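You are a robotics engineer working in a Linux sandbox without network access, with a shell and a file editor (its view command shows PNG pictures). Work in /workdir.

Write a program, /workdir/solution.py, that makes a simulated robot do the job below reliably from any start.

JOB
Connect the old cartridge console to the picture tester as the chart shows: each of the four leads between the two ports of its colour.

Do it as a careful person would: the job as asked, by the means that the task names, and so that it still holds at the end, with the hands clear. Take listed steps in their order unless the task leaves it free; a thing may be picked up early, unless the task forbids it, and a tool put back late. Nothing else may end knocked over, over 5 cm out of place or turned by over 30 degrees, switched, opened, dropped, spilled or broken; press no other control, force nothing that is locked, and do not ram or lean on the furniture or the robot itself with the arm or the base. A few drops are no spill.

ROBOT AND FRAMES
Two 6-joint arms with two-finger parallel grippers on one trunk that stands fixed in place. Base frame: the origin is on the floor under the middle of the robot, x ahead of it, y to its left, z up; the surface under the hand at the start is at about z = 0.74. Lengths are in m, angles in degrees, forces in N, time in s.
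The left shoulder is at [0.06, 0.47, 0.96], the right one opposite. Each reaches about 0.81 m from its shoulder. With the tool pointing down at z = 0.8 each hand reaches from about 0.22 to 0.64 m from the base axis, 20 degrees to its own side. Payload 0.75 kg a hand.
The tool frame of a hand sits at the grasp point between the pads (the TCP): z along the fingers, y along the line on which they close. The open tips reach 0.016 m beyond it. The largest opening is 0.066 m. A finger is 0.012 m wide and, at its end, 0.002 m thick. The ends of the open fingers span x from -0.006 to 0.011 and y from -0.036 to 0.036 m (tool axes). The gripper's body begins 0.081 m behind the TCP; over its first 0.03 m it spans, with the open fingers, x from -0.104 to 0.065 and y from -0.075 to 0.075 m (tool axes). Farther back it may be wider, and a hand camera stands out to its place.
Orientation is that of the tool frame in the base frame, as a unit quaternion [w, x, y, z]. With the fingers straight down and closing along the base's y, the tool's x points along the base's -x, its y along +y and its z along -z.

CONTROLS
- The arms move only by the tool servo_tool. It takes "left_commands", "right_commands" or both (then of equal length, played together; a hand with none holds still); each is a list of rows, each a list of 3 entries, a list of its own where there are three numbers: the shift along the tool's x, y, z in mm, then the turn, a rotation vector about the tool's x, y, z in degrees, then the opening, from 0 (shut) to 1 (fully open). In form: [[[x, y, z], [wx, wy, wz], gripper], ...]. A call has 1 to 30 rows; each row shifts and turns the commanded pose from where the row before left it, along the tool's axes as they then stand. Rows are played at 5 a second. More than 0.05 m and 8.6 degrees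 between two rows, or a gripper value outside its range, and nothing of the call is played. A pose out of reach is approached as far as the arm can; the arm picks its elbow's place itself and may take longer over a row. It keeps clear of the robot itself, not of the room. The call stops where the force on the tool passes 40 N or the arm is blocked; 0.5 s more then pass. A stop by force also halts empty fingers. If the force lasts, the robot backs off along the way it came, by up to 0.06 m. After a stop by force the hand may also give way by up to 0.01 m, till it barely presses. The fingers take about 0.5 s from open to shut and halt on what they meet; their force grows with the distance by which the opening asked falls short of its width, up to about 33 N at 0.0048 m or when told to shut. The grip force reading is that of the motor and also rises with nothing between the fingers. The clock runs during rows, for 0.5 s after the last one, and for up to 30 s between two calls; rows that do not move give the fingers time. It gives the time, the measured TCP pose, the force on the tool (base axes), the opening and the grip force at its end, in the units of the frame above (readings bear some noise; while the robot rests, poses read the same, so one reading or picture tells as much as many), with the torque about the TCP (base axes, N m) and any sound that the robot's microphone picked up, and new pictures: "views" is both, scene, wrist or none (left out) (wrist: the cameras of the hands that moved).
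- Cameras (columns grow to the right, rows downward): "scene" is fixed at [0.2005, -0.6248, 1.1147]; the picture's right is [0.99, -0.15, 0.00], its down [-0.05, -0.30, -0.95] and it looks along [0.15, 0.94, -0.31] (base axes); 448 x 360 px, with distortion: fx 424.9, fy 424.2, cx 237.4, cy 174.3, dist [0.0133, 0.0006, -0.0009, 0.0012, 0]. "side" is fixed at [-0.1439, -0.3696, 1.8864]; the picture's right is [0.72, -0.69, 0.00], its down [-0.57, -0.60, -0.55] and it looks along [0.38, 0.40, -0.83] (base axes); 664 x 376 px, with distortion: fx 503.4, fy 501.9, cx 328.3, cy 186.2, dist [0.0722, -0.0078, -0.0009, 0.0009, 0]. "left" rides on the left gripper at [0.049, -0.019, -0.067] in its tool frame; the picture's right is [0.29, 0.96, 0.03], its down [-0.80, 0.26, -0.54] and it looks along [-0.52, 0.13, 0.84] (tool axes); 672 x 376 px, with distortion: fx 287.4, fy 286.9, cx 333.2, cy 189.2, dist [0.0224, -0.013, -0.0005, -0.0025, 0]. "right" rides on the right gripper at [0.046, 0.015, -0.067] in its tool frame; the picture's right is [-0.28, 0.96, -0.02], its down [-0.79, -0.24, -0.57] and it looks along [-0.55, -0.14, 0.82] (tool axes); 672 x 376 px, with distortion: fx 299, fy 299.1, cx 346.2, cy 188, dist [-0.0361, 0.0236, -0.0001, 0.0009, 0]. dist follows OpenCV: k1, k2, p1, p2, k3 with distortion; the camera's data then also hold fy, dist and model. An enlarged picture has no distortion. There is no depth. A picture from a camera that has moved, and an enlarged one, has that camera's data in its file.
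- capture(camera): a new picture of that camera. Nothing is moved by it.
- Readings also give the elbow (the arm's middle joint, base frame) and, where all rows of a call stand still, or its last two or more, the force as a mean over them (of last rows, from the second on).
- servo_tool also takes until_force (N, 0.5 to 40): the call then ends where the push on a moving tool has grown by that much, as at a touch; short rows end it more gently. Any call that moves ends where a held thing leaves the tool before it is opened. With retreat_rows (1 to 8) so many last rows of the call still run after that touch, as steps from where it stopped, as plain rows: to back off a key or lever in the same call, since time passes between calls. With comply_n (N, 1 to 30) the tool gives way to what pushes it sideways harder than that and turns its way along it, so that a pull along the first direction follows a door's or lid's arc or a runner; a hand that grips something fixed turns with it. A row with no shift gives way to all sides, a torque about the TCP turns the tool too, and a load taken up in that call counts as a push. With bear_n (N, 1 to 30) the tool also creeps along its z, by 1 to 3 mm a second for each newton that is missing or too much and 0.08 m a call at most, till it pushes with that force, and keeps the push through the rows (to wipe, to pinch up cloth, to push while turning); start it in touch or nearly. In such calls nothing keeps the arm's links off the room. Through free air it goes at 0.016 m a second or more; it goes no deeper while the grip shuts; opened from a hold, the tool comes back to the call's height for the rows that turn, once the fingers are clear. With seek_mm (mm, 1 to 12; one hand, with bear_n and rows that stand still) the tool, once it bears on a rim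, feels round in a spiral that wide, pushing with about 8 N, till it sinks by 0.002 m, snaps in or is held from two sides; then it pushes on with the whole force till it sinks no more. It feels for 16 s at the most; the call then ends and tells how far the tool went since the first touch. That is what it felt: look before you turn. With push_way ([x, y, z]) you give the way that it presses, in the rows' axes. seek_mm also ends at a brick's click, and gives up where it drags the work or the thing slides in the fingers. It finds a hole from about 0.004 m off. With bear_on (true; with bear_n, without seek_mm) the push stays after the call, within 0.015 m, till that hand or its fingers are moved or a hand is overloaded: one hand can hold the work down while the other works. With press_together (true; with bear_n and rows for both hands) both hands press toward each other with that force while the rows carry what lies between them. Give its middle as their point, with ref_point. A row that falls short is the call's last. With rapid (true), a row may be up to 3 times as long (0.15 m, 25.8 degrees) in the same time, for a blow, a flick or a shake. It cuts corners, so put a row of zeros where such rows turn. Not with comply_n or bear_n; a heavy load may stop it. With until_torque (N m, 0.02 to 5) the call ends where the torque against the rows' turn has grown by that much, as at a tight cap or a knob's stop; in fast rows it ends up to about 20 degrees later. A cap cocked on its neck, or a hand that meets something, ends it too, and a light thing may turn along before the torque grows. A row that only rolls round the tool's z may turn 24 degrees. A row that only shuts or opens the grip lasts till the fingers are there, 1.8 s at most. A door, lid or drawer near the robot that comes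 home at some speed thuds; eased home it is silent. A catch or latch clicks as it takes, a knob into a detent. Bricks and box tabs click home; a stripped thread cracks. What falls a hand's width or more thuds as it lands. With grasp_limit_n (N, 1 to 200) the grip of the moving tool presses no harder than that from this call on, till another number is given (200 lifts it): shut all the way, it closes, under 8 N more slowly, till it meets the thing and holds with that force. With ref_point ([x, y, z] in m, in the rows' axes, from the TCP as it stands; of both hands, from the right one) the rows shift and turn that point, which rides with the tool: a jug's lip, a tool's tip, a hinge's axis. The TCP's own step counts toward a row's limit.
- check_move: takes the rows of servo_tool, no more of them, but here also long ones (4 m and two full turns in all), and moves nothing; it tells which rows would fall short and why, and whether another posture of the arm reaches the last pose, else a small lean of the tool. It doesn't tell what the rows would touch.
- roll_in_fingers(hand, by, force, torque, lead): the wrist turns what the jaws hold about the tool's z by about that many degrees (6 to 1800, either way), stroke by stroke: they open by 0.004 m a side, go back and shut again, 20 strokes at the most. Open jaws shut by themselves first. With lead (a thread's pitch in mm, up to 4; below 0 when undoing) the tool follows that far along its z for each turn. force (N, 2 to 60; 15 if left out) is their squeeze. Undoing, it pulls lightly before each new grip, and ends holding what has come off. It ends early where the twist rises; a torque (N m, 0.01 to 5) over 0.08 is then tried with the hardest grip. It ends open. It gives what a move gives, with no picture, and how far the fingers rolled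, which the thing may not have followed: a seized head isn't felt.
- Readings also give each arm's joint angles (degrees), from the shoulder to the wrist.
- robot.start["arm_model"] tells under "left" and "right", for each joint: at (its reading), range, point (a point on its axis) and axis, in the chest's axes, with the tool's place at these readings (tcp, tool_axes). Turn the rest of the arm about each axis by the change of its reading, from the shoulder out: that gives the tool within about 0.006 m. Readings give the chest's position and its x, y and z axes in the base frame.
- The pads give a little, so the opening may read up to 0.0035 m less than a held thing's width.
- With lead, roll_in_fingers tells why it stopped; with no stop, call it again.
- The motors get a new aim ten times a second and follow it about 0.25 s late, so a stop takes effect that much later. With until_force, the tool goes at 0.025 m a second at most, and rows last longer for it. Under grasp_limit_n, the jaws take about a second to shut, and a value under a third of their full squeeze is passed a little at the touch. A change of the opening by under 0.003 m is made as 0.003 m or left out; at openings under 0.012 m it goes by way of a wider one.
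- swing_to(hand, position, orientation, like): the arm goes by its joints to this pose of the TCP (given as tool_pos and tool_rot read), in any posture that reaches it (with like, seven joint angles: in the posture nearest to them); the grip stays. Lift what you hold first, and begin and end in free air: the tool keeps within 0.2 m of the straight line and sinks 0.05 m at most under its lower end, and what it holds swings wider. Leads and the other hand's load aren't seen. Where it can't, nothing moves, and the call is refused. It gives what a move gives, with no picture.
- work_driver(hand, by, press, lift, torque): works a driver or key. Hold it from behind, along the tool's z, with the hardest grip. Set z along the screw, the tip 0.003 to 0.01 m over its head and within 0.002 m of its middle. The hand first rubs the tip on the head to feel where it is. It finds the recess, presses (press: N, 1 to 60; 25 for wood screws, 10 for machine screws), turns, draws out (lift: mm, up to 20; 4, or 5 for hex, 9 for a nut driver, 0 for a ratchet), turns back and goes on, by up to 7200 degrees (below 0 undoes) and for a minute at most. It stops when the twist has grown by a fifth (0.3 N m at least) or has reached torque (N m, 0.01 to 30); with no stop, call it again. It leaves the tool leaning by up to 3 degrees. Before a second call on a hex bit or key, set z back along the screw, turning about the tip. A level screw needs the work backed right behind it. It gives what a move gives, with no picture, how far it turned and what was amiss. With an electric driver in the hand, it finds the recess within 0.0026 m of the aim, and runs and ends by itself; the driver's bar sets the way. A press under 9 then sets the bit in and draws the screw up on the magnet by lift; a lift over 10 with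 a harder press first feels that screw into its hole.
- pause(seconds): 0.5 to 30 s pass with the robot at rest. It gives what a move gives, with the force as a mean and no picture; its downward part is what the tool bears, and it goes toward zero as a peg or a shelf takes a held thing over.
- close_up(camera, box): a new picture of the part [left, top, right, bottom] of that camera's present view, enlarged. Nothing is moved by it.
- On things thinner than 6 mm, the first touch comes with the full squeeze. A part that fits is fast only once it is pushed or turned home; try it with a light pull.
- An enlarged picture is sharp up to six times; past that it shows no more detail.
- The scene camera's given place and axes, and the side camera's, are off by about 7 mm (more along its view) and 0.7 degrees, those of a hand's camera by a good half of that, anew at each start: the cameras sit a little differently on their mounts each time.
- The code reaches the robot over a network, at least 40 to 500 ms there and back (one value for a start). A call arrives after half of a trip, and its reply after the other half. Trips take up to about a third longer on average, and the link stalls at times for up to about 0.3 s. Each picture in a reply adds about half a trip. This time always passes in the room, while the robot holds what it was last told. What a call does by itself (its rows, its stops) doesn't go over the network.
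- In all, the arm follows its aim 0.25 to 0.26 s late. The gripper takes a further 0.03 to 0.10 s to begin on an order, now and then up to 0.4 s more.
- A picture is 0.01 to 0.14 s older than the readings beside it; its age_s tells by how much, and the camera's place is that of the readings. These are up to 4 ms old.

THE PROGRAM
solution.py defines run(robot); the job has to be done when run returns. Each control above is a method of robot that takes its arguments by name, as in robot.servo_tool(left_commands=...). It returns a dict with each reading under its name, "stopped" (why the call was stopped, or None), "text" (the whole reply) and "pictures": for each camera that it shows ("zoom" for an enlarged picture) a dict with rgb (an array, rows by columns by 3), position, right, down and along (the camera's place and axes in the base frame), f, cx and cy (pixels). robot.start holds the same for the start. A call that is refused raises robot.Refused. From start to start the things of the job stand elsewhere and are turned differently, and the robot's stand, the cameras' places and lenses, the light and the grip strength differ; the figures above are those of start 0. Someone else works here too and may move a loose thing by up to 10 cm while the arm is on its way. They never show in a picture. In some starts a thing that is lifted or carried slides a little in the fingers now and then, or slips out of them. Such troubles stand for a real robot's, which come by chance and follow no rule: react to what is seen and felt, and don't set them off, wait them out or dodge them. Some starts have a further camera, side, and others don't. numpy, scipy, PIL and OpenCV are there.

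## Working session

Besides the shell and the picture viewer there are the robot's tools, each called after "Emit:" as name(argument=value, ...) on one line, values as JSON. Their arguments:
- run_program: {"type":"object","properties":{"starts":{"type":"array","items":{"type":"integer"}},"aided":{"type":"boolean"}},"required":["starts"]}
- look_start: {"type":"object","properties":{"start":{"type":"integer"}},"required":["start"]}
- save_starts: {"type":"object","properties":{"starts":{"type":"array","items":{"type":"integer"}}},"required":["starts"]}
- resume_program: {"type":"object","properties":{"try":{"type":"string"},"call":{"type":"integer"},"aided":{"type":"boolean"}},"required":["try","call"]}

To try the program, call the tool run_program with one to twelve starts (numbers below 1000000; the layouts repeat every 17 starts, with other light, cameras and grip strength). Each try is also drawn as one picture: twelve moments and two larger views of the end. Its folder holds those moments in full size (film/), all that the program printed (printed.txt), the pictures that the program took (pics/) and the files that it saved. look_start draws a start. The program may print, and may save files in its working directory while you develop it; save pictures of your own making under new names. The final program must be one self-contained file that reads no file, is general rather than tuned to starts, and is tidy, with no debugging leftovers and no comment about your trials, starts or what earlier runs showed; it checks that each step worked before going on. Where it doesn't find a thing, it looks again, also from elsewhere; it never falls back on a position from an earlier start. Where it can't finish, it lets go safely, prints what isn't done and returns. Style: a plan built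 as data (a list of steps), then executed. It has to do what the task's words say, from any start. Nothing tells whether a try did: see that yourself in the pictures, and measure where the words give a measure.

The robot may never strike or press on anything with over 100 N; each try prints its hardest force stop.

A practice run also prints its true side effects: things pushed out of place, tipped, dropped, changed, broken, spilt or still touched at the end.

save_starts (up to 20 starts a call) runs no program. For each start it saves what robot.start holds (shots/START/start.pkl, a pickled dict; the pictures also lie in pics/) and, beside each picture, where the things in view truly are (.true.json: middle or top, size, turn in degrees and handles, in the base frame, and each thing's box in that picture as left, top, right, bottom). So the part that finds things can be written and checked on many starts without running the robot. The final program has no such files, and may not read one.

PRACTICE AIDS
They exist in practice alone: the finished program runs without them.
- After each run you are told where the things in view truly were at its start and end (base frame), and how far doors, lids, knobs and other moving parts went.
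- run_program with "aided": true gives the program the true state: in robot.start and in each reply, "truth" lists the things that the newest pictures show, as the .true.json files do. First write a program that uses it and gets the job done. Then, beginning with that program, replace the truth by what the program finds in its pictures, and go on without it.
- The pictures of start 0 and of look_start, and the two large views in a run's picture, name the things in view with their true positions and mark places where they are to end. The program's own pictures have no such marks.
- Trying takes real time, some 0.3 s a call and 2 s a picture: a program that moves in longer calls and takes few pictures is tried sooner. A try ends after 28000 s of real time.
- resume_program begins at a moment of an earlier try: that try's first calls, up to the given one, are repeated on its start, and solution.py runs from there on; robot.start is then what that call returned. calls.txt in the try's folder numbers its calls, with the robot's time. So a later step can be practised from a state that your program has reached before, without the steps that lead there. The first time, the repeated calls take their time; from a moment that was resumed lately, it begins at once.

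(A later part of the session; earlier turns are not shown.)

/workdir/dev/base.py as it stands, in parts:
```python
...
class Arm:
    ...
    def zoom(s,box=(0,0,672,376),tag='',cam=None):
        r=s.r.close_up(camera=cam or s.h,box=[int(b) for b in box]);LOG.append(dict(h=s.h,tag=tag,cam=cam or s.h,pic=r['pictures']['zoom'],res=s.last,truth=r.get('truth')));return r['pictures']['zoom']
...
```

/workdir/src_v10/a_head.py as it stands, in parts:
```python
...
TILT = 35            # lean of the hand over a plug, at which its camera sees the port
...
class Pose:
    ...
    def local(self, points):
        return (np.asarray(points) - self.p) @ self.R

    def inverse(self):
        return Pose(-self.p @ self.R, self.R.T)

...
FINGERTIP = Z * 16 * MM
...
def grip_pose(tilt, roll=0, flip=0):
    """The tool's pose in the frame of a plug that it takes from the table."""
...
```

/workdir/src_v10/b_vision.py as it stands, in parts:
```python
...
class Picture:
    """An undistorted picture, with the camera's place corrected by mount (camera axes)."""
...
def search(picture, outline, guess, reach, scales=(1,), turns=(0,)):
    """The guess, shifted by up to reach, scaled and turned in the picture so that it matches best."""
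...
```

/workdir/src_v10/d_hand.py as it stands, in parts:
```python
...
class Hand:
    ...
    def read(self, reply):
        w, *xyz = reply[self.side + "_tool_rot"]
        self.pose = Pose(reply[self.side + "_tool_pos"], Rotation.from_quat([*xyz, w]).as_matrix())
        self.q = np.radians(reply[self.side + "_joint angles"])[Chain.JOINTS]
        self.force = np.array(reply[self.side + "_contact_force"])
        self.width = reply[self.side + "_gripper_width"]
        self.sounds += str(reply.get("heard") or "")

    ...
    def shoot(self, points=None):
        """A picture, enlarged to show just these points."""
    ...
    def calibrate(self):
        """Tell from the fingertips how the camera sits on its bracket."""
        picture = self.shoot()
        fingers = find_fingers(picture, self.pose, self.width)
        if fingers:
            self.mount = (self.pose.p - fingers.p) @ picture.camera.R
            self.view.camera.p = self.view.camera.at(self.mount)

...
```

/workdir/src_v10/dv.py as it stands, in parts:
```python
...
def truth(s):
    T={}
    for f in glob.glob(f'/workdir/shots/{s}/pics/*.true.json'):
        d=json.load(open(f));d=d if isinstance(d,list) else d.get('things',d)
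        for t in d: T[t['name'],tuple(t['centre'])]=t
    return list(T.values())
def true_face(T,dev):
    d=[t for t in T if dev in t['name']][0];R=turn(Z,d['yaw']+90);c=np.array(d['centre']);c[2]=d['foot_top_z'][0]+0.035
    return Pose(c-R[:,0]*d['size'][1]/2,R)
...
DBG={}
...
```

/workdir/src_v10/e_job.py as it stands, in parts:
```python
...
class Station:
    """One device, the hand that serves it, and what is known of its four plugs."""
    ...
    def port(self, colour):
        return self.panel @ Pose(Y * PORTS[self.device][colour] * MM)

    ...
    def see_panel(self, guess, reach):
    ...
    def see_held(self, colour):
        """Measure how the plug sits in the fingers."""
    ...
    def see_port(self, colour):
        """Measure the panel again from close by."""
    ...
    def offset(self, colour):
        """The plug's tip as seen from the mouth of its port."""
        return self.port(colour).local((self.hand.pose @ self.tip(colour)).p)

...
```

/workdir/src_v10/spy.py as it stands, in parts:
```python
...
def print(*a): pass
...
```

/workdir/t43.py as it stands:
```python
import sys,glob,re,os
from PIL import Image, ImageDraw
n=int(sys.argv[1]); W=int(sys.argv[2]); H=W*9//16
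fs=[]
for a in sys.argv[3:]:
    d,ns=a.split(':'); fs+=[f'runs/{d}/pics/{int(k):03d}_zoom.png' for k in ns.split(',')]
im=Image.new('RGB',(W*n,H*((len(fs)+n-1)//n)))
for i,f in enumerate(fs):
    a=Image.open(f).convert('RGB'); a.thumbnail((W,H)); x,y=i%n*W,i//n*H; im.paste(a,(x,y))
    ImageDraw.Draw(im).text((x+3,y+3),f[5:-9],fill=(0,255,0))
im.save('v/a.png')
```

View /workdir/v/a.png

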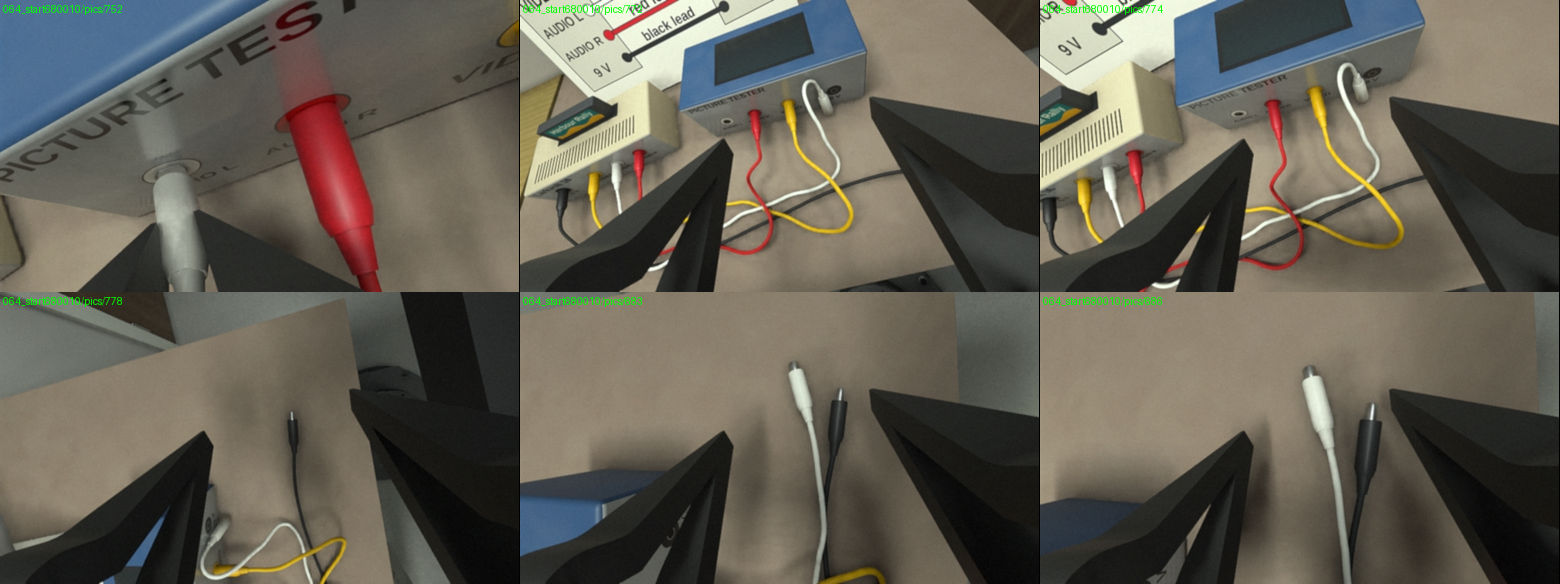

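```bash
cd /workdir && cat src/b_vision.py src/c_find.py
```

```text
# ---------------------------------------------------------------- fitting outlines to pictures

Edge = namedtuple("Edge", "colour points along outward")
Fit = namedtuple("Fit", "pose share count")


class Picture:
    """An undistorted picture, with the camera's place corrected by mount (camera axes)."""

    def __init__(self, shot, mount):
        self.rgb = shot["rgb"].astype(np.float32)
        self.size = np.array(self.rgb.shape[1::-1])
        self.f, self.centre = shot["f"], np.array([shot["cx"], shot["cy"]])
        R = rotation(rotation_vector(np.c_[shot["right"], shot["down"], shot["along"]]))
        self.camera = Pose(shot["position"] + R @ mount, R)
        self.clear = np.pad(np.ones(self.size[::-1] - 6, np.float32), 3)
        self.gradients = {}

    def project(self, points):
        local = self.camera.local(points)
        return local[..., :2] / np.maximum(local[..., 2:], MM) * self.f + self.centre

    def hide(self, points):
        """Disregard the part of the picture that a convex thing covers."""
        corners = np.clip(self.project(points), -5000, 5000).round().astype(np.int32)
        cv2.fillConvexPoly(self.clear, cv2.convexHull(corners), 0)

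    def sees(self, points):
        pixels = self.project(points)
        return sample(self.clear, pixels.reshape(-1, *pixels.shape[-2:])).reshape(pixels.shape[:-1]) == 1

    def gradient(self, colour, blur):
        """The gradient of a colour's channel without smooth shading, in units of the picture's noise."""
        if (colour, blur) not in self.gradients:
            channel = self.rgb @ np.float32(CHANNEL[colour])
            band = cv2.GaussianBlur(channel, (0, 0), blur) - cv2.GaussianBlur(channel, (0, 0), 3 * blur)
            slope = np.dstack(np.gradient(band)[::-1])
            self.gradients[colour, blur] = slope / (3 * np.median(np.linalg.norm(slope, axis=2)) + 0.3 / blur)
        return self.gradients[colour, blur]

    def direction(self, colour, blur):
        """The gradient's direction, fading out where there is no edge."""
        slope = self.gradient(colour, blur)
        return slope / np.sqrt(1 + np.sum(slope ** 2, 2, keepdims=True))

    def trace(self, edge):
        """An edge's pixels and its outward normals there."""
        pixels = self.project(edge.points)
        normals = unit(self.project(edge.points + edge.along * 1e-4) - pixels)[..., ::-1] * (1, -1)
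        outward = self.project(edge.points + edge.outward * 1e-4) - pixels
        return pixels, normals * np.sign(np.sum(normals * outward, -1, keepdims=True))


def sample(image, pixels, interpolation=cv2.INTER_LINEAR):
    return cv2.remap(image, pixels.astype(np.float32), None, interpolation)


def panel_outline(device, plugged, length=0):
    """The rings round the ports, and so much of the plugs in them. A panel's frame has x into the device and z up."""
    angles = np.linspace(0, 2 * np.pi, 48, endpoint=False)[:, None]

    def edges(pose, eye):
        for colour, place in PORTS[device].items():
            middle = pose.at(Y * place * MM)
            side = unit(np.cross(pose.R[:, 0], eye - middle))
            outward = np.cos(angles) * side + np.sin(angles) * np.cross(side, pose.R[:, 0])
            along = np.roll(outward, 12, 0)
            part = slice(25 if colour in plugged else 48)
            radius = BLACK_RING if colour == "black" else RING
            yield Edge(colour, middle + outward[part] * radius, along[part], outward[part])
            if colour != "black" and colour not in plugged:
                radius = HOLE if colour == "white" else RING_INSIDE
                yield Edge(colour, middle + outward[::2] * radius, along[::2], -outward[::2])
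            if colour in plugged and length:
                yield from islice(plug_outline(colour, length)(Pose(middle, pose.R), eye), 2)
    return edges


def plug_outline(colour, length):
    """So much of a plug's two sides, and its shoulder."""
    behind = np.linspace(1.5 * MM, length, 24)[:, None]
    radius = np.interp(behind, *PROFILE)
    angles = np.radians(np.linspace(-60, 60, 17))[:, None]

    def edges(pose, eye):
        axis = pose.R[:, 0]
        side = np.cross(axis, eye - pose.p)
        sine = radius / np.linalg.norm(side)
        side = unit(side)
        top = np.cross(side, axis)
        for sign in (1, -1):
            outward = sign * side * np.sqrt(1 - sine ** 2) + top * sine
            yield Edge(colour, pose.p - behind * axis + radius * outward, axis, outward)
        # Seen from the front, only the thin barrel of the black plug leaves the far rim in sight.
        rim = -top if colour == "black" and axis @ (eye - pose.p) > 0 else top
        yield Edge(colour, pose.p + (RADIUS - 0.4 * MM) * (np.cos(angles) * rim + np.sin(angles) * side),
                   np.cos(angles) * side - np.sin(angles) * rim, axis)
    return edges


def finger_outline(width):
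    """The ends of both fingers, in the tool frame."""
    def edges(pose, eye):
        for sign in (1, -1):
            for start, end, outward in FINGER_EDGES:
                line = np.linspace(start, end, 16) * MM + Y * width / 2
                points = pose.at(line * (1, sign, 1))
                yield Edge("black", points, unit(points[1] - points[0]), pose.R @ np.multiply(outward, (1, sign, 1)))
    return edges


def finger_hulls(width):
    """Corners of each finger in the tool frame."""
    finger = MM * np.array([(6.5, 0, 16.5), (6.5, 2, 16.5), (-6.5, 0, 16.5), (20, 0, -45), (20, 25, -45),
                            (-17, 0, -45), (-17, 25, -45)]) + Y * width / 2
    return finger, finger * (1, -1, 1)


def plug_hull(length):
    """Points round so much of a plug, in its frame."""
    rim = np.array([turn(X, degrees) @ Y for degrees in range(0, 360, 20)])
    return np.vstack([rim * 4.5 * MM + X * 6 * MM, rim * 6.4 * MM, rim * 6.4 * MM - X * length])


def agreement(picture, edge, shifts=np.zeros((1, 2)), blur=1.5):
    """How well the picture's gradients match an edge, for each shift in pixels."""
    pixels, normals = picture.trace(edge)
    found = sample(picture.direction(edge.colour, blur), pixels[:, None] + shifts)
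    return -np.einsum("psk,pk->s", found, normals)


def search(picture, outline, guess, reach, scales=(1,), turns=(0,)):
    """The guess, shifted by up to reach, scaled and turned in the picture so that it matches best."""
    camera = picture.camera
    sight = guess.p - camera.p
    pixel = sight @ camera.R[:, 2] / picture.f
    blur = max(1.5, round(reach / pixel / 25))
    steps = np.linspace(-1, 1, int(reach / pixel / blur) * 2 + 1) * reach / pixel
    shifts = np.array(list(product(steps, steps)))
    matches = []
    for scale, degrees in product(scales, turns):
        pose = Pose(camera.p + sight * scale, turn(unit(sight), degrees) @ guess.R)
        scores = sum(agreement(picture, edge, shifts, blur) for edge in outline(pose, camera.p))
        matches.append((scores.max(), pose.moved(camera.R[:, :2] @ shifts[scores.argmax()] * pixel * scale)))
    return max(matches, key=lambda match: match[0])[1]


def nearest_edges(picture, edge, reach, blur):
    """Where the picture has an edge near each point of the given one, its normal and its weight."""
    pixels, normals = picture.trace(edge)
    steps = np.arange(-reach - 0.5, reach + 0.51, 0.5)
    slopes = sample(picture.gradient(edge.colour, blur), pixels[:, None] + steps[:, None] * normals[:, None],
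                    cv2.INTER_CUBIC)
    fall = -np.einsum("psk,pk->ps", slopes, normals)
    square = fall > 0.85 * np.linalg.norm(slopes, axis=2)
    peaks = (fall[:, 1:-1] >= fall[:, :-2]) & (fall[:, 1:-1] > fall[:, 2:]) & square[:, 1:-1]
    best = np.argmax(fall[:, 1:-1] * peaks * np.exp(-0.5 * (steps[1:-1] / reach) ** 2), 1) + 1
    before, peak, after = (fall[np.arange(len(fall)), best + i] for i in (-1, 0, 1))
    offsets = steps[best] + np.clip(0.25 * (before - after) / np.minimum(before - 2 * peak + after, -1e-6), -1, 1)
    return pixels + offsets[:, None] * normals, normals, np.clip(peak - 0.6, 0, 1) * peaks.any(1)


def outermost_edges(picture, edge, reach, blur):
    """As nearest_edges, but for a step of either sign, or the end of a shading, beyond which the picture is even."""
    pixels, normals = picture.trace(edge)
    steps, rows = np.arange(-reach - 3, 1.5 * reach + 9, 0.5), np.arange(len(pixels))
    strip = sample(cv2.GaussianBlur(picture.rgb, (0, 0), min(blur, 0.8)),
                   pixels[:, None] + steps[:, None] * normals[:, None], cv2.INTER_CUBIC)
    slopes = median_filter(np.gradient(strip, 0.5, axis=1), (9, 1, 1))
    size = np.linalg.norm(slopes, axis=2)
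    contrast = size[:, 6:-17] / (maximum_filter1d(size, 11, axis=1)[:, 18:-5] + 0.5)
    best = contrast.argmax(1) + 6
    peak = size[rows, best] + 1e-6
    faded = (steps > steps[best, None]) & (maximum_filter1d(size, 5, axis=1, origin=-2) < peak[:, None] / 2)
    end = faded.argmax(1)
    shading = np.clip(np.sum(slopes[rows, end - 9] * slopes[rows, best], 1) / peak ** 2, 0, 1)
    offsets = steps[end] - 1.4 + 2.6 * shading ** 2
    return pixels + offsets[:, None] * normals, normals, np.clip(contrast.max(1) - 0.5, 0, 1) * faded.any(1)


def refine(picture, outline, pose, guess, spread, finder=nearest_edges):
    """Fit an outline to the edges near it. spread is how far the pose may lie from the guess."""
    eye = picture.camera.p

    def points(pose):
        return np.vstack([edge.points for edge in outline(pose, eye)])

    def errors(pose):
        return np.r_[np.sum((picture.project(points(pose)) - found) * normals, 1), guess.way_to(pose) / spread]

    enlarged = np.linalg.norm(pose.p - eye) / picture.f < 0.17 * MM
    for reach, blur in [(9, 2)] * int(enlarged) + [(4, 1.5), (2.5, 1), (2, 1)]:
        parts = [finder(picture, edge, reach, blur) for edge in outline(pose, eye)]
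        found, normals, weights = map(np.concatenate, zip(*parts))
        visible = picture.sees(points(pose))
        for tolerance in reach / np.arange(1, 5):
            error = errors(pose)
            J = np.array([errors(pose.moved(step[:3], step[3:])) - error for step in np.eye(6) * 1e-6]) / 1e-6
            trust = np.r_[weights * visible / (1 + (error[:-6] / tolerance) ** 2) ** 2, np.ones(6)]
            pose = pose.moved(*np.split(-np.linalg.solve(J * trust @ J.T, J * trust @ error), 2))
    good = visible & (weights > 0.3) & (np.abs(errors(pose)[:-6]) < 1.5)
    DBG.update(xy=picture.project(points(pose)), good=good, visible=visible, err=errors(pose)[:-6], found=found, normals=normals)  #DEV
    return Fit(pose, good.sum() / max(visible.sum(), 1), good.sum())


# ---------------------------------------------------------------- finding things

def level_grid(centre, reach, step):
    line = np.arange(-round(reach / step), round(reach / step) + 1) * step
    return centre + line[:, None, None] * X + line[None, :, None] * Y


def peaks(scores, count):
    """Rows and columns of the highest local maxima."""
    places = np.argwhere((scores >= cv2.dilate(scores, np.ones((9, 9)))) & (scores > 0))
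    return sorted(map(tuple, places), key=lambda place: -scores[place])[:count]


def find_fingers(picture, tool, width):
    outline = finger_outline(width)
    start = search(picture, outline, tool, 12 * MM, np.arange(0.85, 1.16, 0.03))
    fit = refine(picture, outline, start, tool, np.repeat([0.02, 0.005], 3))
    return fit.pose if fit.share > 0.65 else None


def find_panel(picture, device, plugged, guess, reach):
    """A device's front panel: pairs of rings suggest poses, and all four rings confirm one."""
    eye, outline = picture.camera.p, panel_outline(device, plugged, 14 * MM)
    pixel = picture.camera.local(guess.p)[2] / picture.f
    blur = max(1, round(MM / pixel))
    grid = level_grid(guess.p, reach + 0.075, 1.2 * MM)
    matches = dict.fromkeys(CHANNEL, 0)
    for edge in outline(guess, eye):
        ring = edge._replace(points=edge.points - guess.R[:, 1] * PORTS[device][edge.colour] * MM)
        for point, normal in zip(ring.points[::2], picture.trace(ring)[1][::2]):
            found = sample(picture.direction(edge.colour, blur), picture.project(grid + point - guess.p))
            matches[edge.colour] -= found @ normal
    rings = [(PORTS[device][colour] * MM, grid[place]) for colour in matches for place in peaks(matches[colour], 12)]
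    poses = []
    for (first, a), (second, b) in combinations(rings, 2):
        if first != second:
            across = (b - a) / (second - first)
            scale = np.linalg.norm(across)
            if abs(scale - 1) < 0.2 and across[1] > 0.6 * scale:
                poses.append(Pose(eye + (a - first * across - eye) / scale, rotation(Z * angle_about(Z, Y, across))))
    poses.sort(key=lambda pose: -sum(agreement(picture, edge, blur=blur + 0.5)[0] for edge in outline(pose, eye)))
    poses = poses[:4] + [search(picture, outline, guess, 0.025, np.arange(0.85, 1.16, 0.03), (-2, 0, 2))]
    fits = [refine(picture, outline, pose, pose, np.repeat([0.03, 0.04], 3)) for pose in poses]
    DBG.update(fits=fits)  #DEV
    fits = [fit for fit in fits if fit.share > (0.55 if fit is fits[-1] else 0.68) and fit.count > 60]
    return max(fits, key=lambda fit: fit.count).pose if fits else None


def find_port(picture, device, plugged, colour, panel):
    """A panel from close by, where the port of this colour may be the only one in view."""
    def outline(port, eye):
        return panel_outline(device, plugged)(port @ middle, eye)

    middle = Pose(Y * -PORTS[device][colour] * MM)
    guess, fits = panel @ middle.inverse(), []
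    for ahead, reach, steps in ((0, 3, 1), (0, 6, 2), (3, 6, 2), (-3, 6, 2), (0, 15, 3)):
        start = search(picture, outline, guess @ Pose(X * ahead * MM), reach * MM, 1.03 ** np.arange(-steps, steps + 1))
        start = search(picture, outline, start, 2 * MM, (0.98, 1, 1.02), (-1.5, 0, 1.5))
        fits.append(refine(picture, outline, start, guess, np.full(6, 0.01)))
        if fits[-1].share > 0.7 and fits[-1].count > 30 or fits[-1].count > 100:
            break
    best = max(fits, key=lambda fit: fit.count * fit.share)
    refine(picture, outline, best.pose, best.pose, np.full(6, 1e-6)); DBG.update(best=best._replace(pose=best.pose @ middle))  #DEV
    return best.pose @ middle if best.share > 0.5 and best.count > 22 else None


def looks_plugged(picture, device, panel, colour):
    """Tells whether a port has a plug in it; None if it is hidden."""
    def match(plugged):
        outline = panel_outline(device, plugged, 14 * MM)
        edges = [edge for edge in outline(panel, picture.camera.p) if edge.colour == colour]
        scores = sum(agreement(picture, edge, np.array([*product(range(-2, 3), repeat=2)]), 1) for edge in edges)
        return scores.max() / sum(len(edge.points) for edge in edges)

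    if not picture.sees(panel.at(np.outer(PORTS[device][colour] * MM + np.array([-RING, RING]), Y))).all():
        return None
    return bool(match([colour]) > match([]) - 0.27)


def find_held(picture, colour, guess):
    """A plug between the fingers, where it may have slid along its length."""
    outline, spread, fits = plug_outline(colour, 11 * MM), np.repeat([0.02, 0.15], 3), []
    for slide in (0, -3, 3, -6, 6):
        start = search(picture, outline, guess @ Pose(X * slide * MM), 2 * MM, (0.95, 1, 1.05), (-4, 0, 4))
        fits.append(refine(picture, outline, start, guess, spread))
        if fits[-1].share > 0.9 and fits[-1].count > 30:
            break
    best = max(fits, key=lambda fit: fit.share * (fit.count > 16))
    if colour == "white" and best.share > 0.5:
        # Its shaded side may be darker than the ground behind it.
        best = refine(picture, outline, best.pose, guess, spread, outermost_edges)
    refine(picture, outline, best.pose, best.pose, spread * 1e-4); DBG.update(best=best)  #DEV
    plug = best.pose.moved(unit(best.pose.p - picture.camera.p) * RANGE_BIAS[colour])
    return plug if best.share > 0.65 and best.count > 16 else None


def top_view(picture, grid):
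    """The colours at the points of a level millimetre grid, and those of the ground round them."""
    rgb = sample(picture.rgb, np.clip(picture.project(grid), 0, picture.size - 1))
    return rgb, cv2.medianBlur(rgb.astype(np.uint8), 45)


def likeness(colour, rgb, ground):
    """From 0 to 1, how much pixels look like this colour on this ground."""
    red, green, blue = np.moveaxis(np.log((rgb + 8) / (ground + 8.0)), -1, 0)
    value = {"red": (red - green) / 0.7, "yellow": (green - blue) / 0.6, "white": blue / 0.3, "black": -red / 0.5}
    return np.clip(2 * value[colour] - 0.7, 0, 1)


def other_leads(colour, rgb, ground):
    return np.max([likeness(other, rgb, ground) for other in CHANNEL if other != colour], 0) > 0.6


def find_plug(picture, colour, expected, reach, swerve=180, least=1.15):
    """A plug that lies on the table within reach of the expected pose, and turned from it by swerve at most."""
    grid = level_grid(expected.p, reach + 0.04, MM)
    rgb, ground = top_view(picture, grid)
    like = np.where(picture.sees(grid), likeness(colour, rgb, ground), 0.3).astype(np.float32)
    border = cv2.morphologyEx(np.log(ground + np.float32(8)), cv2.MORPH_GRADIENT, np.ones((15, 15))).max(2)
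    headings = [turn(Z, expected.heading() + degrees) for degrees in range(-swerve, swerve + 1, 10)]
    scores = []
    for R in headings:
        ahead, aside, _ = np.moveaxis(level_grid(np.zeros(3), 0.045, MM) @ R / MM, -1, 0)
        parts = [(0.85, -30, 0, 0, 5), (0.15, -45, -32, 0, 1.5),
                 (-0.5, -30, 0, 8, 11), (-0.3, 1, 18, 0, 6), (-0.3, -45, -36, 4, 8)]
        kernel = 0
        for weight, back, front, inner, outer in parts:
            inside = (ahead > back) & (ahead < front) & (np.abs(aside) >= inner) & (np.abs(aside) < outer)
            kernel = kernel + weight * inside / inside.sum()
        scores.append(cv2.filter2D(like, -1, kernel))
    best = (np.max(scores, 0) - np.clip(border - 0.15, 0, 0.12)) * picture.sees(grid)
    outline, fits = plug_outline(colour, 38 * MM), []
    DBG['fits'] = []  #DEV
    for place in peaks(best - 0.5, 4):
        guess = Pose(grid[place], headings[np.argmax([score[place] for score in scores])])
        start = search(picture, outline, guess, 8 * MM, (0.88, 0.94, 1, 1.06, 1.12), (-5, 0, 5))
        fit = refine(picture, outline, start, guess, np.array([0.02, 0.02, 0.008, 0.03, 0.03, 0.3]))
        fits.append((fit.count / 100 + best[place], fit.pose))
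        DBG['fits'].append((*fits[-1], fit.count, best[place], {k: DBG[k] for k in ('xy', 'good', 'visible')}))  #DEV
    score, plug = max(fits, key=lambda fit: fit[0], default=(0, None))
    if score < least:
        return None
    # Its shaded sides make a lying plug look thinner, and so farther away, than it is.
    return plug.moved(0.04 * (picture.camera.p - plug.p))


def leads_beside(picture, colour, plug):
    """Tells for the right and the left side of a lying plug whether another lead lies close by."""
    grid = level_grid(plug.at(MM * np.array([-18, 0, -4])), 0.045, MM)
    leads = other_leads(colour, *top_view(picture, grid)) & picture.sees(grid)
    ahead, aside, _ = plug.local(grid[leads]).T / MM
    return [int(np.sum((np.abs(ahead + 18) < 11) & (np.abs(aside - middle) < 5)) > 15) for middle in (-11.5, 11.5)]


def bare_places(picture, colour, centre):
    """Poses near centre where a plug would lie on the table clear of the other leads."""
    grid = level_grid(centre, 0.2, MM)
    rgb, ground = top_view(picture, grid)
    tint = np.diff(np.log(ground + 8.0), axis=2)
    in_view = picture.sees(grid) & (grid[..., 0] > PLATE_EDGE + 0.03)
    nearest = np.argsort(np.linalg.norm(grid[in_view] - centre, axis=1))[:6000]
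    off_table = np.abs(tint - np.median(tint[in_view][nearest], 0)).sum(2) > 0.15
    taken = np.float32(other_leads(colour, rgb, ground) | off_table | ~in_view)
    for degrees in range(-120, 121, 20):
        R = turn(Z, degrees)
        ahead, aside, _ = np.moveaxis(level_grid(np.zeros(3), 0.045, MM) @ R / MM, -1, 0)
        footprint = (np.abs(ahead + 15) < 26) * np.interp(np.abs(aside), (14, 30), (1, 0))
        clutter = cv2.filter2D(taken, -1, footprint / footprint.sum())
        for place, share in zip(grid[40:-40:8, 40:-40:8].reshape(-1, 3), clutter[40:-40:8, 40:-40:8].ravel()):
            if share < 0.2:
                yield Pose(place, R), share
```

```bash
cd /workdir && cat src/spy.py | cut -c1-260; cat t46.py | head -40
```

```text
import builtins,traceback,time,os
_O=open('out.txt','w');LOG=[];TAG=[''];SPY=[None];os.makedirs('m',exist_ok=True)
def say(*a): builtins.print(*a,file=_O,flush=True)
class Spy:
    def __init__(s,r): s.r=r;s.start=r.start;s.Refused=r.Refused;s.truth=r.start.get('truth');s.n=0;s.t=0;SPY[0]=s
    def __getattr__(s,name):
        def call(**k):
            res=getattr(s.r,name)(**k);s.n+=1;s.t=res.get('t',s.t);s.truth=res.get('truth',s.truth)
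            if res.get('heard') or res.get('stopped'): say(f'   #{s.n} EVENT',name,res.get('heard'),res.get('stopped'))
            if 'short by' in res.get('text','') and name!='check_move': say(f'   #{s.n} EVENT',re.search(r'\(row \d+: (.{12}).*?(short by \S+)',res['text']).groups())
            LOG.append(dict(name=name,args=k,res=res,tag=TAG[0],n=s.n));return res
        return call
    def dump(s): pickle.dump(dict(start=s.start,log=LOG,marks=MARKS,cases=CASES),open('log.pkl','wb'))
MARKS=[]
def mm(v,d=1): return '['+' '.join(f'{x*1000:.{d}f}' for x in v)+']'
def ff(v,d=1): return '['+' '.join(f'{x:.{d}f}' for x in v)+']'
def note(kind,st,*a):
    n=SPY[0].n;h=st.hand;o=[]
    def keep(ds): MARKS.append((n,TAG[0]+' '+kind,[{k:d[k] for k in('xy','good','visible')} for d in ds]))
    def tipinfo(col,panel=None,held=None):
        port=(panel or st.panel)@Pose(Y*PORTS[st.device][col]*MM);t=port.inverse()@h.pose@(held or st.held)@Pose(X*BARREL[col])
        return f'tip{mm(t.p)} ang{ff(np.degrees(t.R[1:,0]))} F{ff(h.force@port.R,0)}'
    if kind=='panel':
        o=[a[1] and mm(a[1].p,0)+ff(np.degrees(rotation_vector(a[1].R))),[(int(f.count),round(float(f.share),2)) for f in DBG['fits']]];keep([])
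    elif kind in('survey','lying'):
        fs=sorted(DBG['fits'],key=lambda f:-f[0]);keep([f[4] for f in fs[:1]])
        o=[a[2],a[1] and mm(a[1].p,0)+' %.0f'%np.degrees(angle_about(Z,X,a[1].R[:,0])),[(int(f[2]),round(float(f[3]),2)) for f in fs[:2]]]
    elif kind=='held':
        keep([DBG]);p=h.pose.inverse()@a[1].pose
        o=[mm(p.p),'tilt %.1f yaw %.1f'%(np.degrees(np.arcsin(p.R[2,0])),np.degrees(p.R[1,0])),a[1].count,round(a[1].share,2),tipinfo(a[2],held=p),'f%.0f'%a[0].f]
    elif kind=='port':
        keep([DBG]);o=['d'+mm(st.panel.local(a[1].pose.p)),a[1].count,round(a[1].share,2),tipinfo(a[2],panel=a[1].pose)]
    elif kind=='down':
        pl=st.lying[a[2]];o=['err'+mm((h.pose.p-a[0].p)@pl.R),'F'+ff(h.force,0),'toolz'+ff(np.degrees(np.arcsin(a[1].R[:2,2])),0),'flip' if a[1].R[0,0]<0 else '','room%.0f'%(st.clearance(a[0])*1000)]
    elif kind=='inspect': keep([DBG]);o=[a[2],mm(st.port(a[2]).local(a[1].pose.p)),a[1].count,round(a[1].share,2)]
    elif kind=='shut': o=[h.width]
    elif kind=='lay':
        P=a[1].at(np.array([[x,y,0] for x in np.linspace(-.04,.008,12) for y in(-.006,.006)]));keep([dict(xy=a[0].project(P),good=np.ones(24),visible=np.ones(24))])
        o=[mm(a[1].p,0),'%.0f'%np.degrees(angle_about(Z,X,a[1].R[:,0])),round(float(a[3]),3)]
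    elif a and isinstance(a[0],str) and a[0] in CHANNEL: o=[tipinfo(a[0]),*a[1:]]
    else: o=a
    say(f'  #{n} {kind}',*o)
CASES=[]
def _rec(f):
    def g(pic,*a,**k):
        r=f(pic,*a,**k);a=(*a,*k.values());enc=lambda x:('P',x.p,x.R) if isinstance(x,Pose) else set(x) if isinstance(x,set) else x
        CASES.append(dict(f=f.__name__,n=SPY[0].n,cam=pic.camera.p,clear=cv2.imencode('.png',pic.clear.astype(np.uint8))[1],args=[enc(x) for x in a],res=enc(r),tag=TAG[0]));return r
    return g
find_held=_rec(find_held);find_plug=_rec(find_plug);find_panel=_rec(find_panel)
def restore(robot,run,n):
    """Stations as they were after call n of an earlier run."""
    D=pickle.load(open(f'/workdir/runs/{run}/log.pkl','rb'));robot.start=D['start'];L=D['log'][:n]
    S=[Station(robot,d) for d in HAND_FOR];S[0].other,S[1].other=S[1],S[0]
    for s in S:
        h=s.hand
        for l in L:
            a,r=l['args'],l['res']
            if 'left_tool_pos' in r: h.read(r)
            if a.get('hand')==h.side:
                w,*v=a['orientation'];h.aim=Pose(a['position'],Rotation.from_quat([*v,w]).as_matrix())
            for sh,sp,g in a.get(h.side+'_commands',[]) if l['name']=='servo_tool' else []:
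                b=h.joints(h.aim);h.aim=h.aim@Pose(np.array(sh)*MM,rotation(np.radians(sp)));h.opening=g;h.lag=np.clip(h.lag+h.joints(h.aim)-b,-h.PLAY,h.PLAY)
            if r.get('stopped') and (a.get('hand')==h.side or h.side+'_commands' in a): h.aim=h.pose
            if a.get('camera')==h.side and not h.mount.any():
                h.shoot=lambda:Picture(r['pictures']['zoom'],h.mount);h.calibrate();del h.shoot
        h.sounds=""
        for c in D['cases']:
            if c['n']<=n and c['res'] and L[c['n']-1]['args']['camera']==h.side:
                if c['f']=='find_panel': s.panel=Pose(*c['res'][1:]) if c['args'][0]==s.device else s.panel
                else: s.lying[c['args'][0]]=Pose(*c['res'][1:]).level()
        s.plugged={l['tag'].split()[1] for l in L if 'snap' in str(l['res'].get('heard')) and l['tag'].startswith(s.device)};s.seated=set(s.plugged)
    return S
def tdev(robot,dev):
    t=[t for t in robot.truth or [] if dev in t['name']];return t and (t[0]['centre'],t[0]['yaw'],t[0]['tilt'])
class Stop(BaseException): pass
LIMIT=[9]
def print(*a): pass
def setback(robot,trouble):
    say(f'  #{robot.n} SETBACK',trouble);LIMIT[0]-=1
    if LIMIT[0]<=0: raise Stop
import pickle,sys,os
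os.chdir('/tmp')
exec(''.join(open('/workdir/src/'+f+'.py').read() for f in 'a_head b_vision c_find d_hand e_job dv'.split()))
note=say=lambda *a:None
class R: pass
r=R(); r.start=pickle.load(open('/workdir/shots/9/start.pkl','rb'))
S=[Station(r,d) for d in HAND_FOR]; S[0].other,S[1].other=S[1],S[0]
for st in S: st.panel=true_face(truth(9),st.device)
st=S[0]; st.panel=st.panel.moved(X*.028); S[1].lying['red']=true_plug(truth(9),'red','console')
for f in sorted(glob.glob('/workdir/runs/063_start17009/pics/*_zoom.json'),key=lambda f:int(os.path.basename(f).split('_')[0])):
    j=json.load(open(f))
    if j['position'][1]>-0.15 or j['position'][2]<0.95 or abs(j['right'][0])<.7: continue
    j['rgb']=cv2.imread(f[:-4]+'png')[...,::-1]
    pic=Picture(j,np.zeros(3)); tool=pic.camera@st.hand.view.camera.inverse()
    for h in finger_hulls(.066): pic.hide(tool.at(h))
    st.hand.look=lambda:pic; pic=st.look_at_table()
    plug=find_plug(pic,'red',Pose((.2,-.33,st.lying_height())),.16)
    if not plug: print(os.path.basename(f),'none'); continue
    plug=st.lying['red']=plug.level(); grip=st.any_grip(plug,[]); out=[]
    for b in (1,-1):
        st.hand.q[4]=b
        try: p=st.better_place('red',grip,pic,.022); out.append((p.p.round(3),round(p.heading())))
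        except Setback: out.append(None)
    print(os.path.basename(f),plug.p.round(3),len(list(bare_places(pic,'red',plug.p))),sum(p.p[0]>.24 for p,_ in bare_places(pic,'red',plug.p)),out)
```

```bash
cd /workdir && cat > t49.py <<'E'
import pickle,sys,os
os.chdir('/tmp')
exec(''.join(open('/workdir/src/'+f+'.py').read() for f in 'a_head b_vision c_find d_hand e_job dv'.split()))
note=say=lambda *a:None
def mm(v,d=1): return '['+' '.join(f'{x*1000:.{d}f}' for x in v)+']'
start,dev,colour,first,last=sys.argv[1],sys.argv[2],sys.argv[3],int(sys.argv[4]),int(sys.argv[5])
D=pickle.load(open(f'/workdir/runs/065_start{start}/log.pkl','rb'))
class R: pass
r=R(); r.start=D['start']
st=Station(r,dev);h=st.hand;st.plugged=set(sys.argv[6].split(','))-{''}
for l in D['log']:
    if 'left_tool_pos' in l['res']: h.read(l['res'])
    if l['args'].get('camera')==h.side:
        h.shoot=lambda:Picture(l['res']['pictures']['zoom'],h.mount);h.calibrate();break
h.width=.0099;st.held=grip_pose(TILT).inverse();st.panel=true_face(truth(int(start)%17),dev)
for n in range(first,last+1):
    f=f'/workdir/runs/064_start{start}/pics/{n:03d}_zoom.json'
    if not os.path.exists(f): continue
    j=json.load(open(f));j['rgb']=cv2.imread(f[:-4]+'png')[...,::-1]
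    h.shoot=lambda p=None:Picture(j,h.mount);h.pose=h.shoot().camera@h.view.camera.inverse()
    if j['f']<330: ok=st.see_panel(st.panel,.12);k='panel'
    elif j['f']>800: ok=st.see_held(colour);k='held'
    else: ok=st.see_port(colour);k='port'
    b=DBG.get('best')
    print(n,k,bool(ok),b and (int(b.count),round(b.share,2)),'offset',mm(st.offset(colour)),'finger',mm(st.held.local(FINGERTIP)),'tilt %.0f'%np.degrees(np.arcsin(st.held.R[2,0])),'port',mm(st.port(colour).p))
E
python t49.py 680010 tester white 703 752 red,yellow
```

```text
703 panel True None offset [-34.6 -23.8 62.3] finger [-16.9 -0.0 -2.6] tilt 35 port [428.5 41.9 766.5]
704 held True (65, np.float64(1.0)) offset [-32.4 -22.3 57.8] finger [-19.1 -0.1 -1.8] tilt 43 port [428.5 41.9 766.5]
709 port True (87, np.float64(0.9)) offset [-21.3 -6.4 36.9] finger [-19.1 -0.1 -1.8] tilt 43 port [428.4 40.1 763.8]
711 port True (81, np.float64(0.84)) offset [-10.5 -5.4 12.1] finger [-19.1 -0.1 -1.8] tilt 43 port [428.6 39.2 764.2]
712 held True (65, np.float64(1.0)) offset [-10.6 -5.4 12.4] finger [-19.0 -0.1 -1.9] tilt 43 port [428.6 39.2 764.2]
716 port True (83, np.float64(0.86)) offset [-4.5 0.2 -1.1] finger [-19.0 -0.1 -1.9] tilt 43 port [428.7 38.6 764.3]
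725 held True (59, np.float64(0.91)) offset [0.1 -0.4 -1.2] finger [-18.9 -0.0 -2.2] tilt 43 port [428.7 38.6 764.3]
726 port True (76, np.float64(0.96)) offset [0.1 0.1 -1.4] finger [-18.9 -0.0 -2.2] tilt 43 port [428.6 38.2 764.4]
728 held True (54, np.float64(0.83)) offset [2.2 0.9 0.1] finger [-19.0 -0.1 -1.8] tilt 44 port [428.6 38.2 764.4]
729 port True (69, np.float64(1.0)) offset [1.6 0.5 -0.0] finger [-19.0 -0.1 -1.8] tilt 44 port [429.2 38.5 764.6]
732 held True (55, np.float64(0.85)) offset [2.1 1.1 -0.3] finger [-19.1 -0.2 -1.1] tilt 45 port [429.2 38.5 764.6]
733 port True (66, np.float64(1.0)) offset [1.7 0.3 -0.2] finger [-19.1 -0.2 -1.1] tilt 45 port [429.8 39.3 764.5]
735 held True (57, np.float64(0.88)) offset [3.6 0.9 -0.3] finger [-18.8 -0.2 -1.5] tilt 49 port [429.8 39.3 764.5]
736 port True (68, np.float64(1.0)) offset [2.7 0.3 -0.5] finger [-18.8 -0.2 -1.5] tilt 49 port [430.7 39.7 764.7]
738 held True (64, np.float64(1.0)) offset [5.8 2.7 -0.8] finger [-18.7 -0.3 1.2] tilt 58 port [430.7 39.7 764.7]
739 port True (63, np.float64(1.0)) offset [3.4 0.4 -0.9] finger [-18.7 -0.3 1.2] tilt 58 port [433.2 41.9 764.9]
741 held True (62, np.float64(0.98)) offset [5.1 2.1 -1.5] finger [-18.6 -0.3 1.1] tilt 60 port [433.2 41.9 764.9]
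742 port True (61, np.float64(1.0)) offset [3.2 0.7 -1.4] finger [-18.6 -0.3 1.1] tilt 60 port [435.2 43.2 764.9]
744 held True (63, np.float64(1.0)) offset [2.5 0.7 -1.3] finger [-18.5 -0.3 1.0] tilt 62 port [435.2 43.2 764.9]
745 port True (60, np.float64(1.0)) offset [2.6 0.7 -1.3] finger [-18.5 -0.3 1.0] tilt 62 port [435.0 43.2 764.9]
747 held True (55, np.float64(0.93)) offset [4.5 1.8 -0.6] finger [-17.9 -0.3 1.8] tilt 64 port [435.0 43.2 764.9]
748 port True (62, np.float64(1.0)) offset [2.5 0.4 -0.9] finger [-17.9 -0.3 1.8] tilt 64 port [437.1 44.4 765.1]
751 held True (58, np.float64(1.0)) offset [3.1 1.8 -2.0] finger [-18.2 -0.1 1.7] tilt 69 port [437.1 44.4 765.1]
752 port True (64, np.float64(1.0)) offset [2.0 0.9 -1.9] finger [-18.2 -0.1 1.7] tilt 69 port [438.3 45.1 764.9]
```

```bash
cd /workdir && cat runs/064_start8507/printed.txt | cut -c1-150; python - <<'E'
import glob,json,os,numpy as np
fs=sorted(glob.glob('runs/064_start8507/pics/*zoom.json'),key=lambda f:int(os.path.basename(f).split('_')[0]))
out=[]
for i,f in enumerate(fs):
    j=json.load(open(f));p=np.round(np.array(j['position'])*1e2).astype(int)
    out.append(f"{os.path.basename(f)[:-10]}{'H' if j['f']>800 else 'p' if j['f']>330 else '(%d)'%p[1]}")
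print(' '.join(out))
E
```

```text
connect console red: the plug has slipped out of the fingers
connect console red: the fingers do not meet anything
connect console red: the fingers do not meet anything
connect console red: the plug has slipped out of the fingers
connect console red: the plug has slipped out of the fingers
connect console red: the fingers do not meet anything
Not done: the red lead is not connected to the console.
007(-18) 008(-18) 011(-13) 020p 021p 024p 032(-21) 035(-32) 041p 044p 046p 052(-27) 056(-34) 058(-32) 100(-29) 104(-28) 106(-28) 135(-5) 136H 140p 142p 143H 150p 160H 161p 163H 164p 178p 181p 183p 201p 202H 205p 207p 208H 211p 218H 219p 222H 223p 225H 226p 236p 239p 241p 268p 269H 274p 276p 277H 279p 288H 289p 292H 293p 295H 296p 298H 299p 302H 303p 305H 306p 309p 310H 314p 323H 324p 326H 327p 336p 339p 341p 368p 372p 375p 398p 399H 405p 411p 412H 418p 428H 429p 431H 432p 434H 435p 445p 448p 450p 464p 465H 470p 472p 473H 475p 484H 485p 487H 488p 490H 491p 500H 501p 503H 504p 521p 523p 524p 527p 529p 531p 533p 536p 541p 545p 573p 576p 577p 581p 585p 588p 616p 618p 619p 625(-20) 629(-23) 632(-21) 667(-15) 670(-13) 675(-14) 702(-14) 703H 709p 716p 717H 723p 732H 733p 735H 736p 745(-21) 748(-18) 752(-19) 767(-9) 768H 770p 774p 775H 779p 788H 789p 791H 792p 795H 796p 802H 803p 812(-33) 816(-37) 819(-35) 846(-26) 849(-26) 852(-26) 868(-20) 869H 875p 881p 882H 889p 898H 899p 901H 902p 904H 905p 913(-14) 915(-13) 916(-13) 924p 926p 927p 932p 934p 937p 945H 956p 959p 960p 965p 967p 969p 978H 979p 981H 982p 984H 985p 987H 988p 1000p 1002p 1003p 1007p 1012p 1015p 1043p 1046p 1047p 1054(-14) 1056(-13) 1057(-13) 1064p 1066p 1067p
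```

```bash
cd /workdir && sed -i "s/if j\['f'\]<330/if j['f']<1.02*h.view.f/" t49.py && python t49.py 8507 console red 464 504 white,yellow,black; python t43.py 4 400 064_start8507:464,485,491,501,504,523,527,537 2>/dev/null || python t43.py 4 400 064_start8507:464,485,491,501,504,523,527,545
```

```text
464 panel True None offset [-22.4 -10.1 73.3] finger [-16.9 -0.0 -2.6] tilt 35 port [469.1 124.6 763.5]
465 held True (54, np.float64(1.0)) offset [-23.7 -11.9 69.1] finger [-15.6 1.5 3.0] tilt 32 port [469.1 124.6 763.5]
470 port True (95, np.float64(0.86)) offset [-18.7 1.0 32.2] finger [-15.6 1.5 3.0] tilt 32 port [467.6 122.8 767.1]
472 port True (99, np.float64(0.89)) offset [-10.1 2.6 13.4] finger [-15.6 1.5 3.0] tilt 32 port [467.3 121.6 767.7]
473 held True (54, np.float64(1.0)) offset [-10.1 2.5 13.2] finger [-15.6 1.5 3.1] tilt 32 port [467.3 121.6 767.7]
475 port True (97, np.float64(0.91)) offset [-4.6 0.8 -1.4] finger [-15.6 1.5 3.1] tilt 32 port [466.6 120.5 768.7]
484 held True (54, np.float64(1.0)) offset [1.4 -0.5 -0.9] finger [-15.6 1.5 3.2] tilt 32 port [466.6 120.5 768.7]
485 port True (88, np.float64(0.98)) offset [1.6 -0.4 -0.4] finger [-15.6 1.5 3.2] tilt 32 port [466.4 120.4 768.1]
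487 held True (52, np.float64(1.0)) offset [4.2 -0.8 -1.0] finger [-15.7 1.5 3.7] tilt 35 port [466.4 120.4 768.1]
488 port True (69, np.float64(0.99)) offset [3.8 -0.2 -0.9] finger [-15.7 1.5 3.7] tilt 35 port [466.8 119.8 768.0]
490 held True (43, np.float64(1.0)) offset [6.9 -1.9 -1.7] finger [-15.7 1.5 7.6] tilt 42 port [466.8 119.8 768.0]
491 port True (68, np.float64(1.0)) offset [4.0 -0.1 -1.6] finger [-15.7 1.5 7.6] tilt 42 port [469.7 118.0 767.8]
500 held False (24, np.float64(0.38)) offset [0.8 -1.6 -14.7] finger [-15.7 1.5 7.6] tilt 42 port [469.7 118.0 767.8]
501 port True (81, np.float64(0.79)) offset [-1.2 -0.3 -15.3] finger [-15.7 1.5 7.6] tilt 42 port [471.8 116.7 768.4]
503 held False (21, np.float64(0.39)) offset [-3.4 -0.5 -14.0] finger [-15.7 1.5 7.6] tilt 42 port [471.8 116.7 768.4]
504 port True (78, np.float64(0.79)) offset [-3.8 -0.5 -14.1] finger [-15.7 1.5 7.6] tilt 42 port [472.1 116.8 768.6]
```

View /workdir/v/a.png

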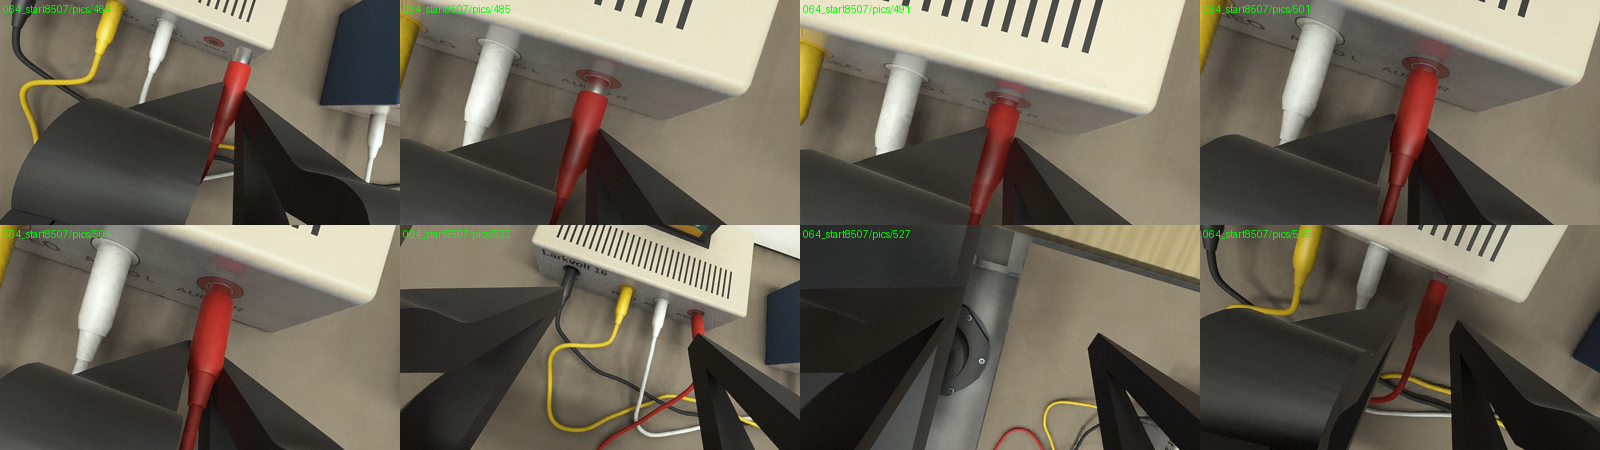

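```bash
cd /workdir && cat > t50.py <<'E'
import glob,re,numpy as np,sys
for f in sorted(sum([glob.glob(f'runs/{r}_start*/out.txt') for r in sys.argv[1:]],[])):
    L=open(f).read().split('\n');o={'tester':[],'console':[]}
    for i,l in enumerate(L):
        if l.startswith('=='): tag=l.split()
        if ' roll ' in l and 'held' in L[i-1]:
            o[tag[1]].append([float(x) for x in re.search(r'held \[(.*?)\]',L[i-1])[1].split()])
    print(f[5:-8].ljust(18),*[f'{k} {np.round(np.median(v,0),1) if v else None}' for k,v in o.items()])
E
python t50.py 058 062 065
```

```text
058_start35        tester [13.5 -0.2 22.2] console [15.4  0.3 26.4]
058_start37        tester [13.4 -0.2 29.7] console [11.6  1.  28.2]
058_start38        tester [15.8  0.3 25.2] console [15.1 -0.1 26.4]
058_start41        tester [11.6 -0.9 28.6] console [11.6  0.3 27. ]
058_start51        tester [14.4 -0.6 24.4] console [12.6 -0.4 24.5]
058_start53        tester [12.7 -0.4 30. ] console [12.2  0.4 27.6]
058_start63        tester [13.6  0.  29. ] console [12.6  0.9 27.7]
058_start66        tester [11.2 -0.6 26.8] console [13.3  0.4 29. ]
058_start67        tester [14.   0.  26.4] console [13.   0.1 26.2]
058_start94        tester [13.7  0.3 22.8] console [15.5 -0.  24.2]
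062_start123456    tester [11.4 -0.6 28. ] console [12.7 -0.  28.6]
062_start2008      tester [11.4  0.2 28.8] console [11.1  0.4 27.3]
062_start4019      tester [12.2 -0.8 27. ] console [12.6  0.8 26.8]
062_start54        tester [11.5 -0.1 29.8] console [12.4  0.8 28.2]
062_start60013     tester [12.6 -1.1 29.2] console [12.8  0.2 27.8]
062_start80        tester [12.1 -0.  28.8] console [12.4  0.8 28.2]
065_start1709      tester [15.   0.9 22.8] console [16.2 -0.1 23.8]
065_start3409      tester [14.5  0.1 22.6] console [16.  -0.  24.5]
065_start680010    tester [14.2 -0.2 27. ] console [13.  -0.2 25.4]
065_start8507      tester [12.2 -0.4 28.4] console [12.5  1.3 27.4]
```

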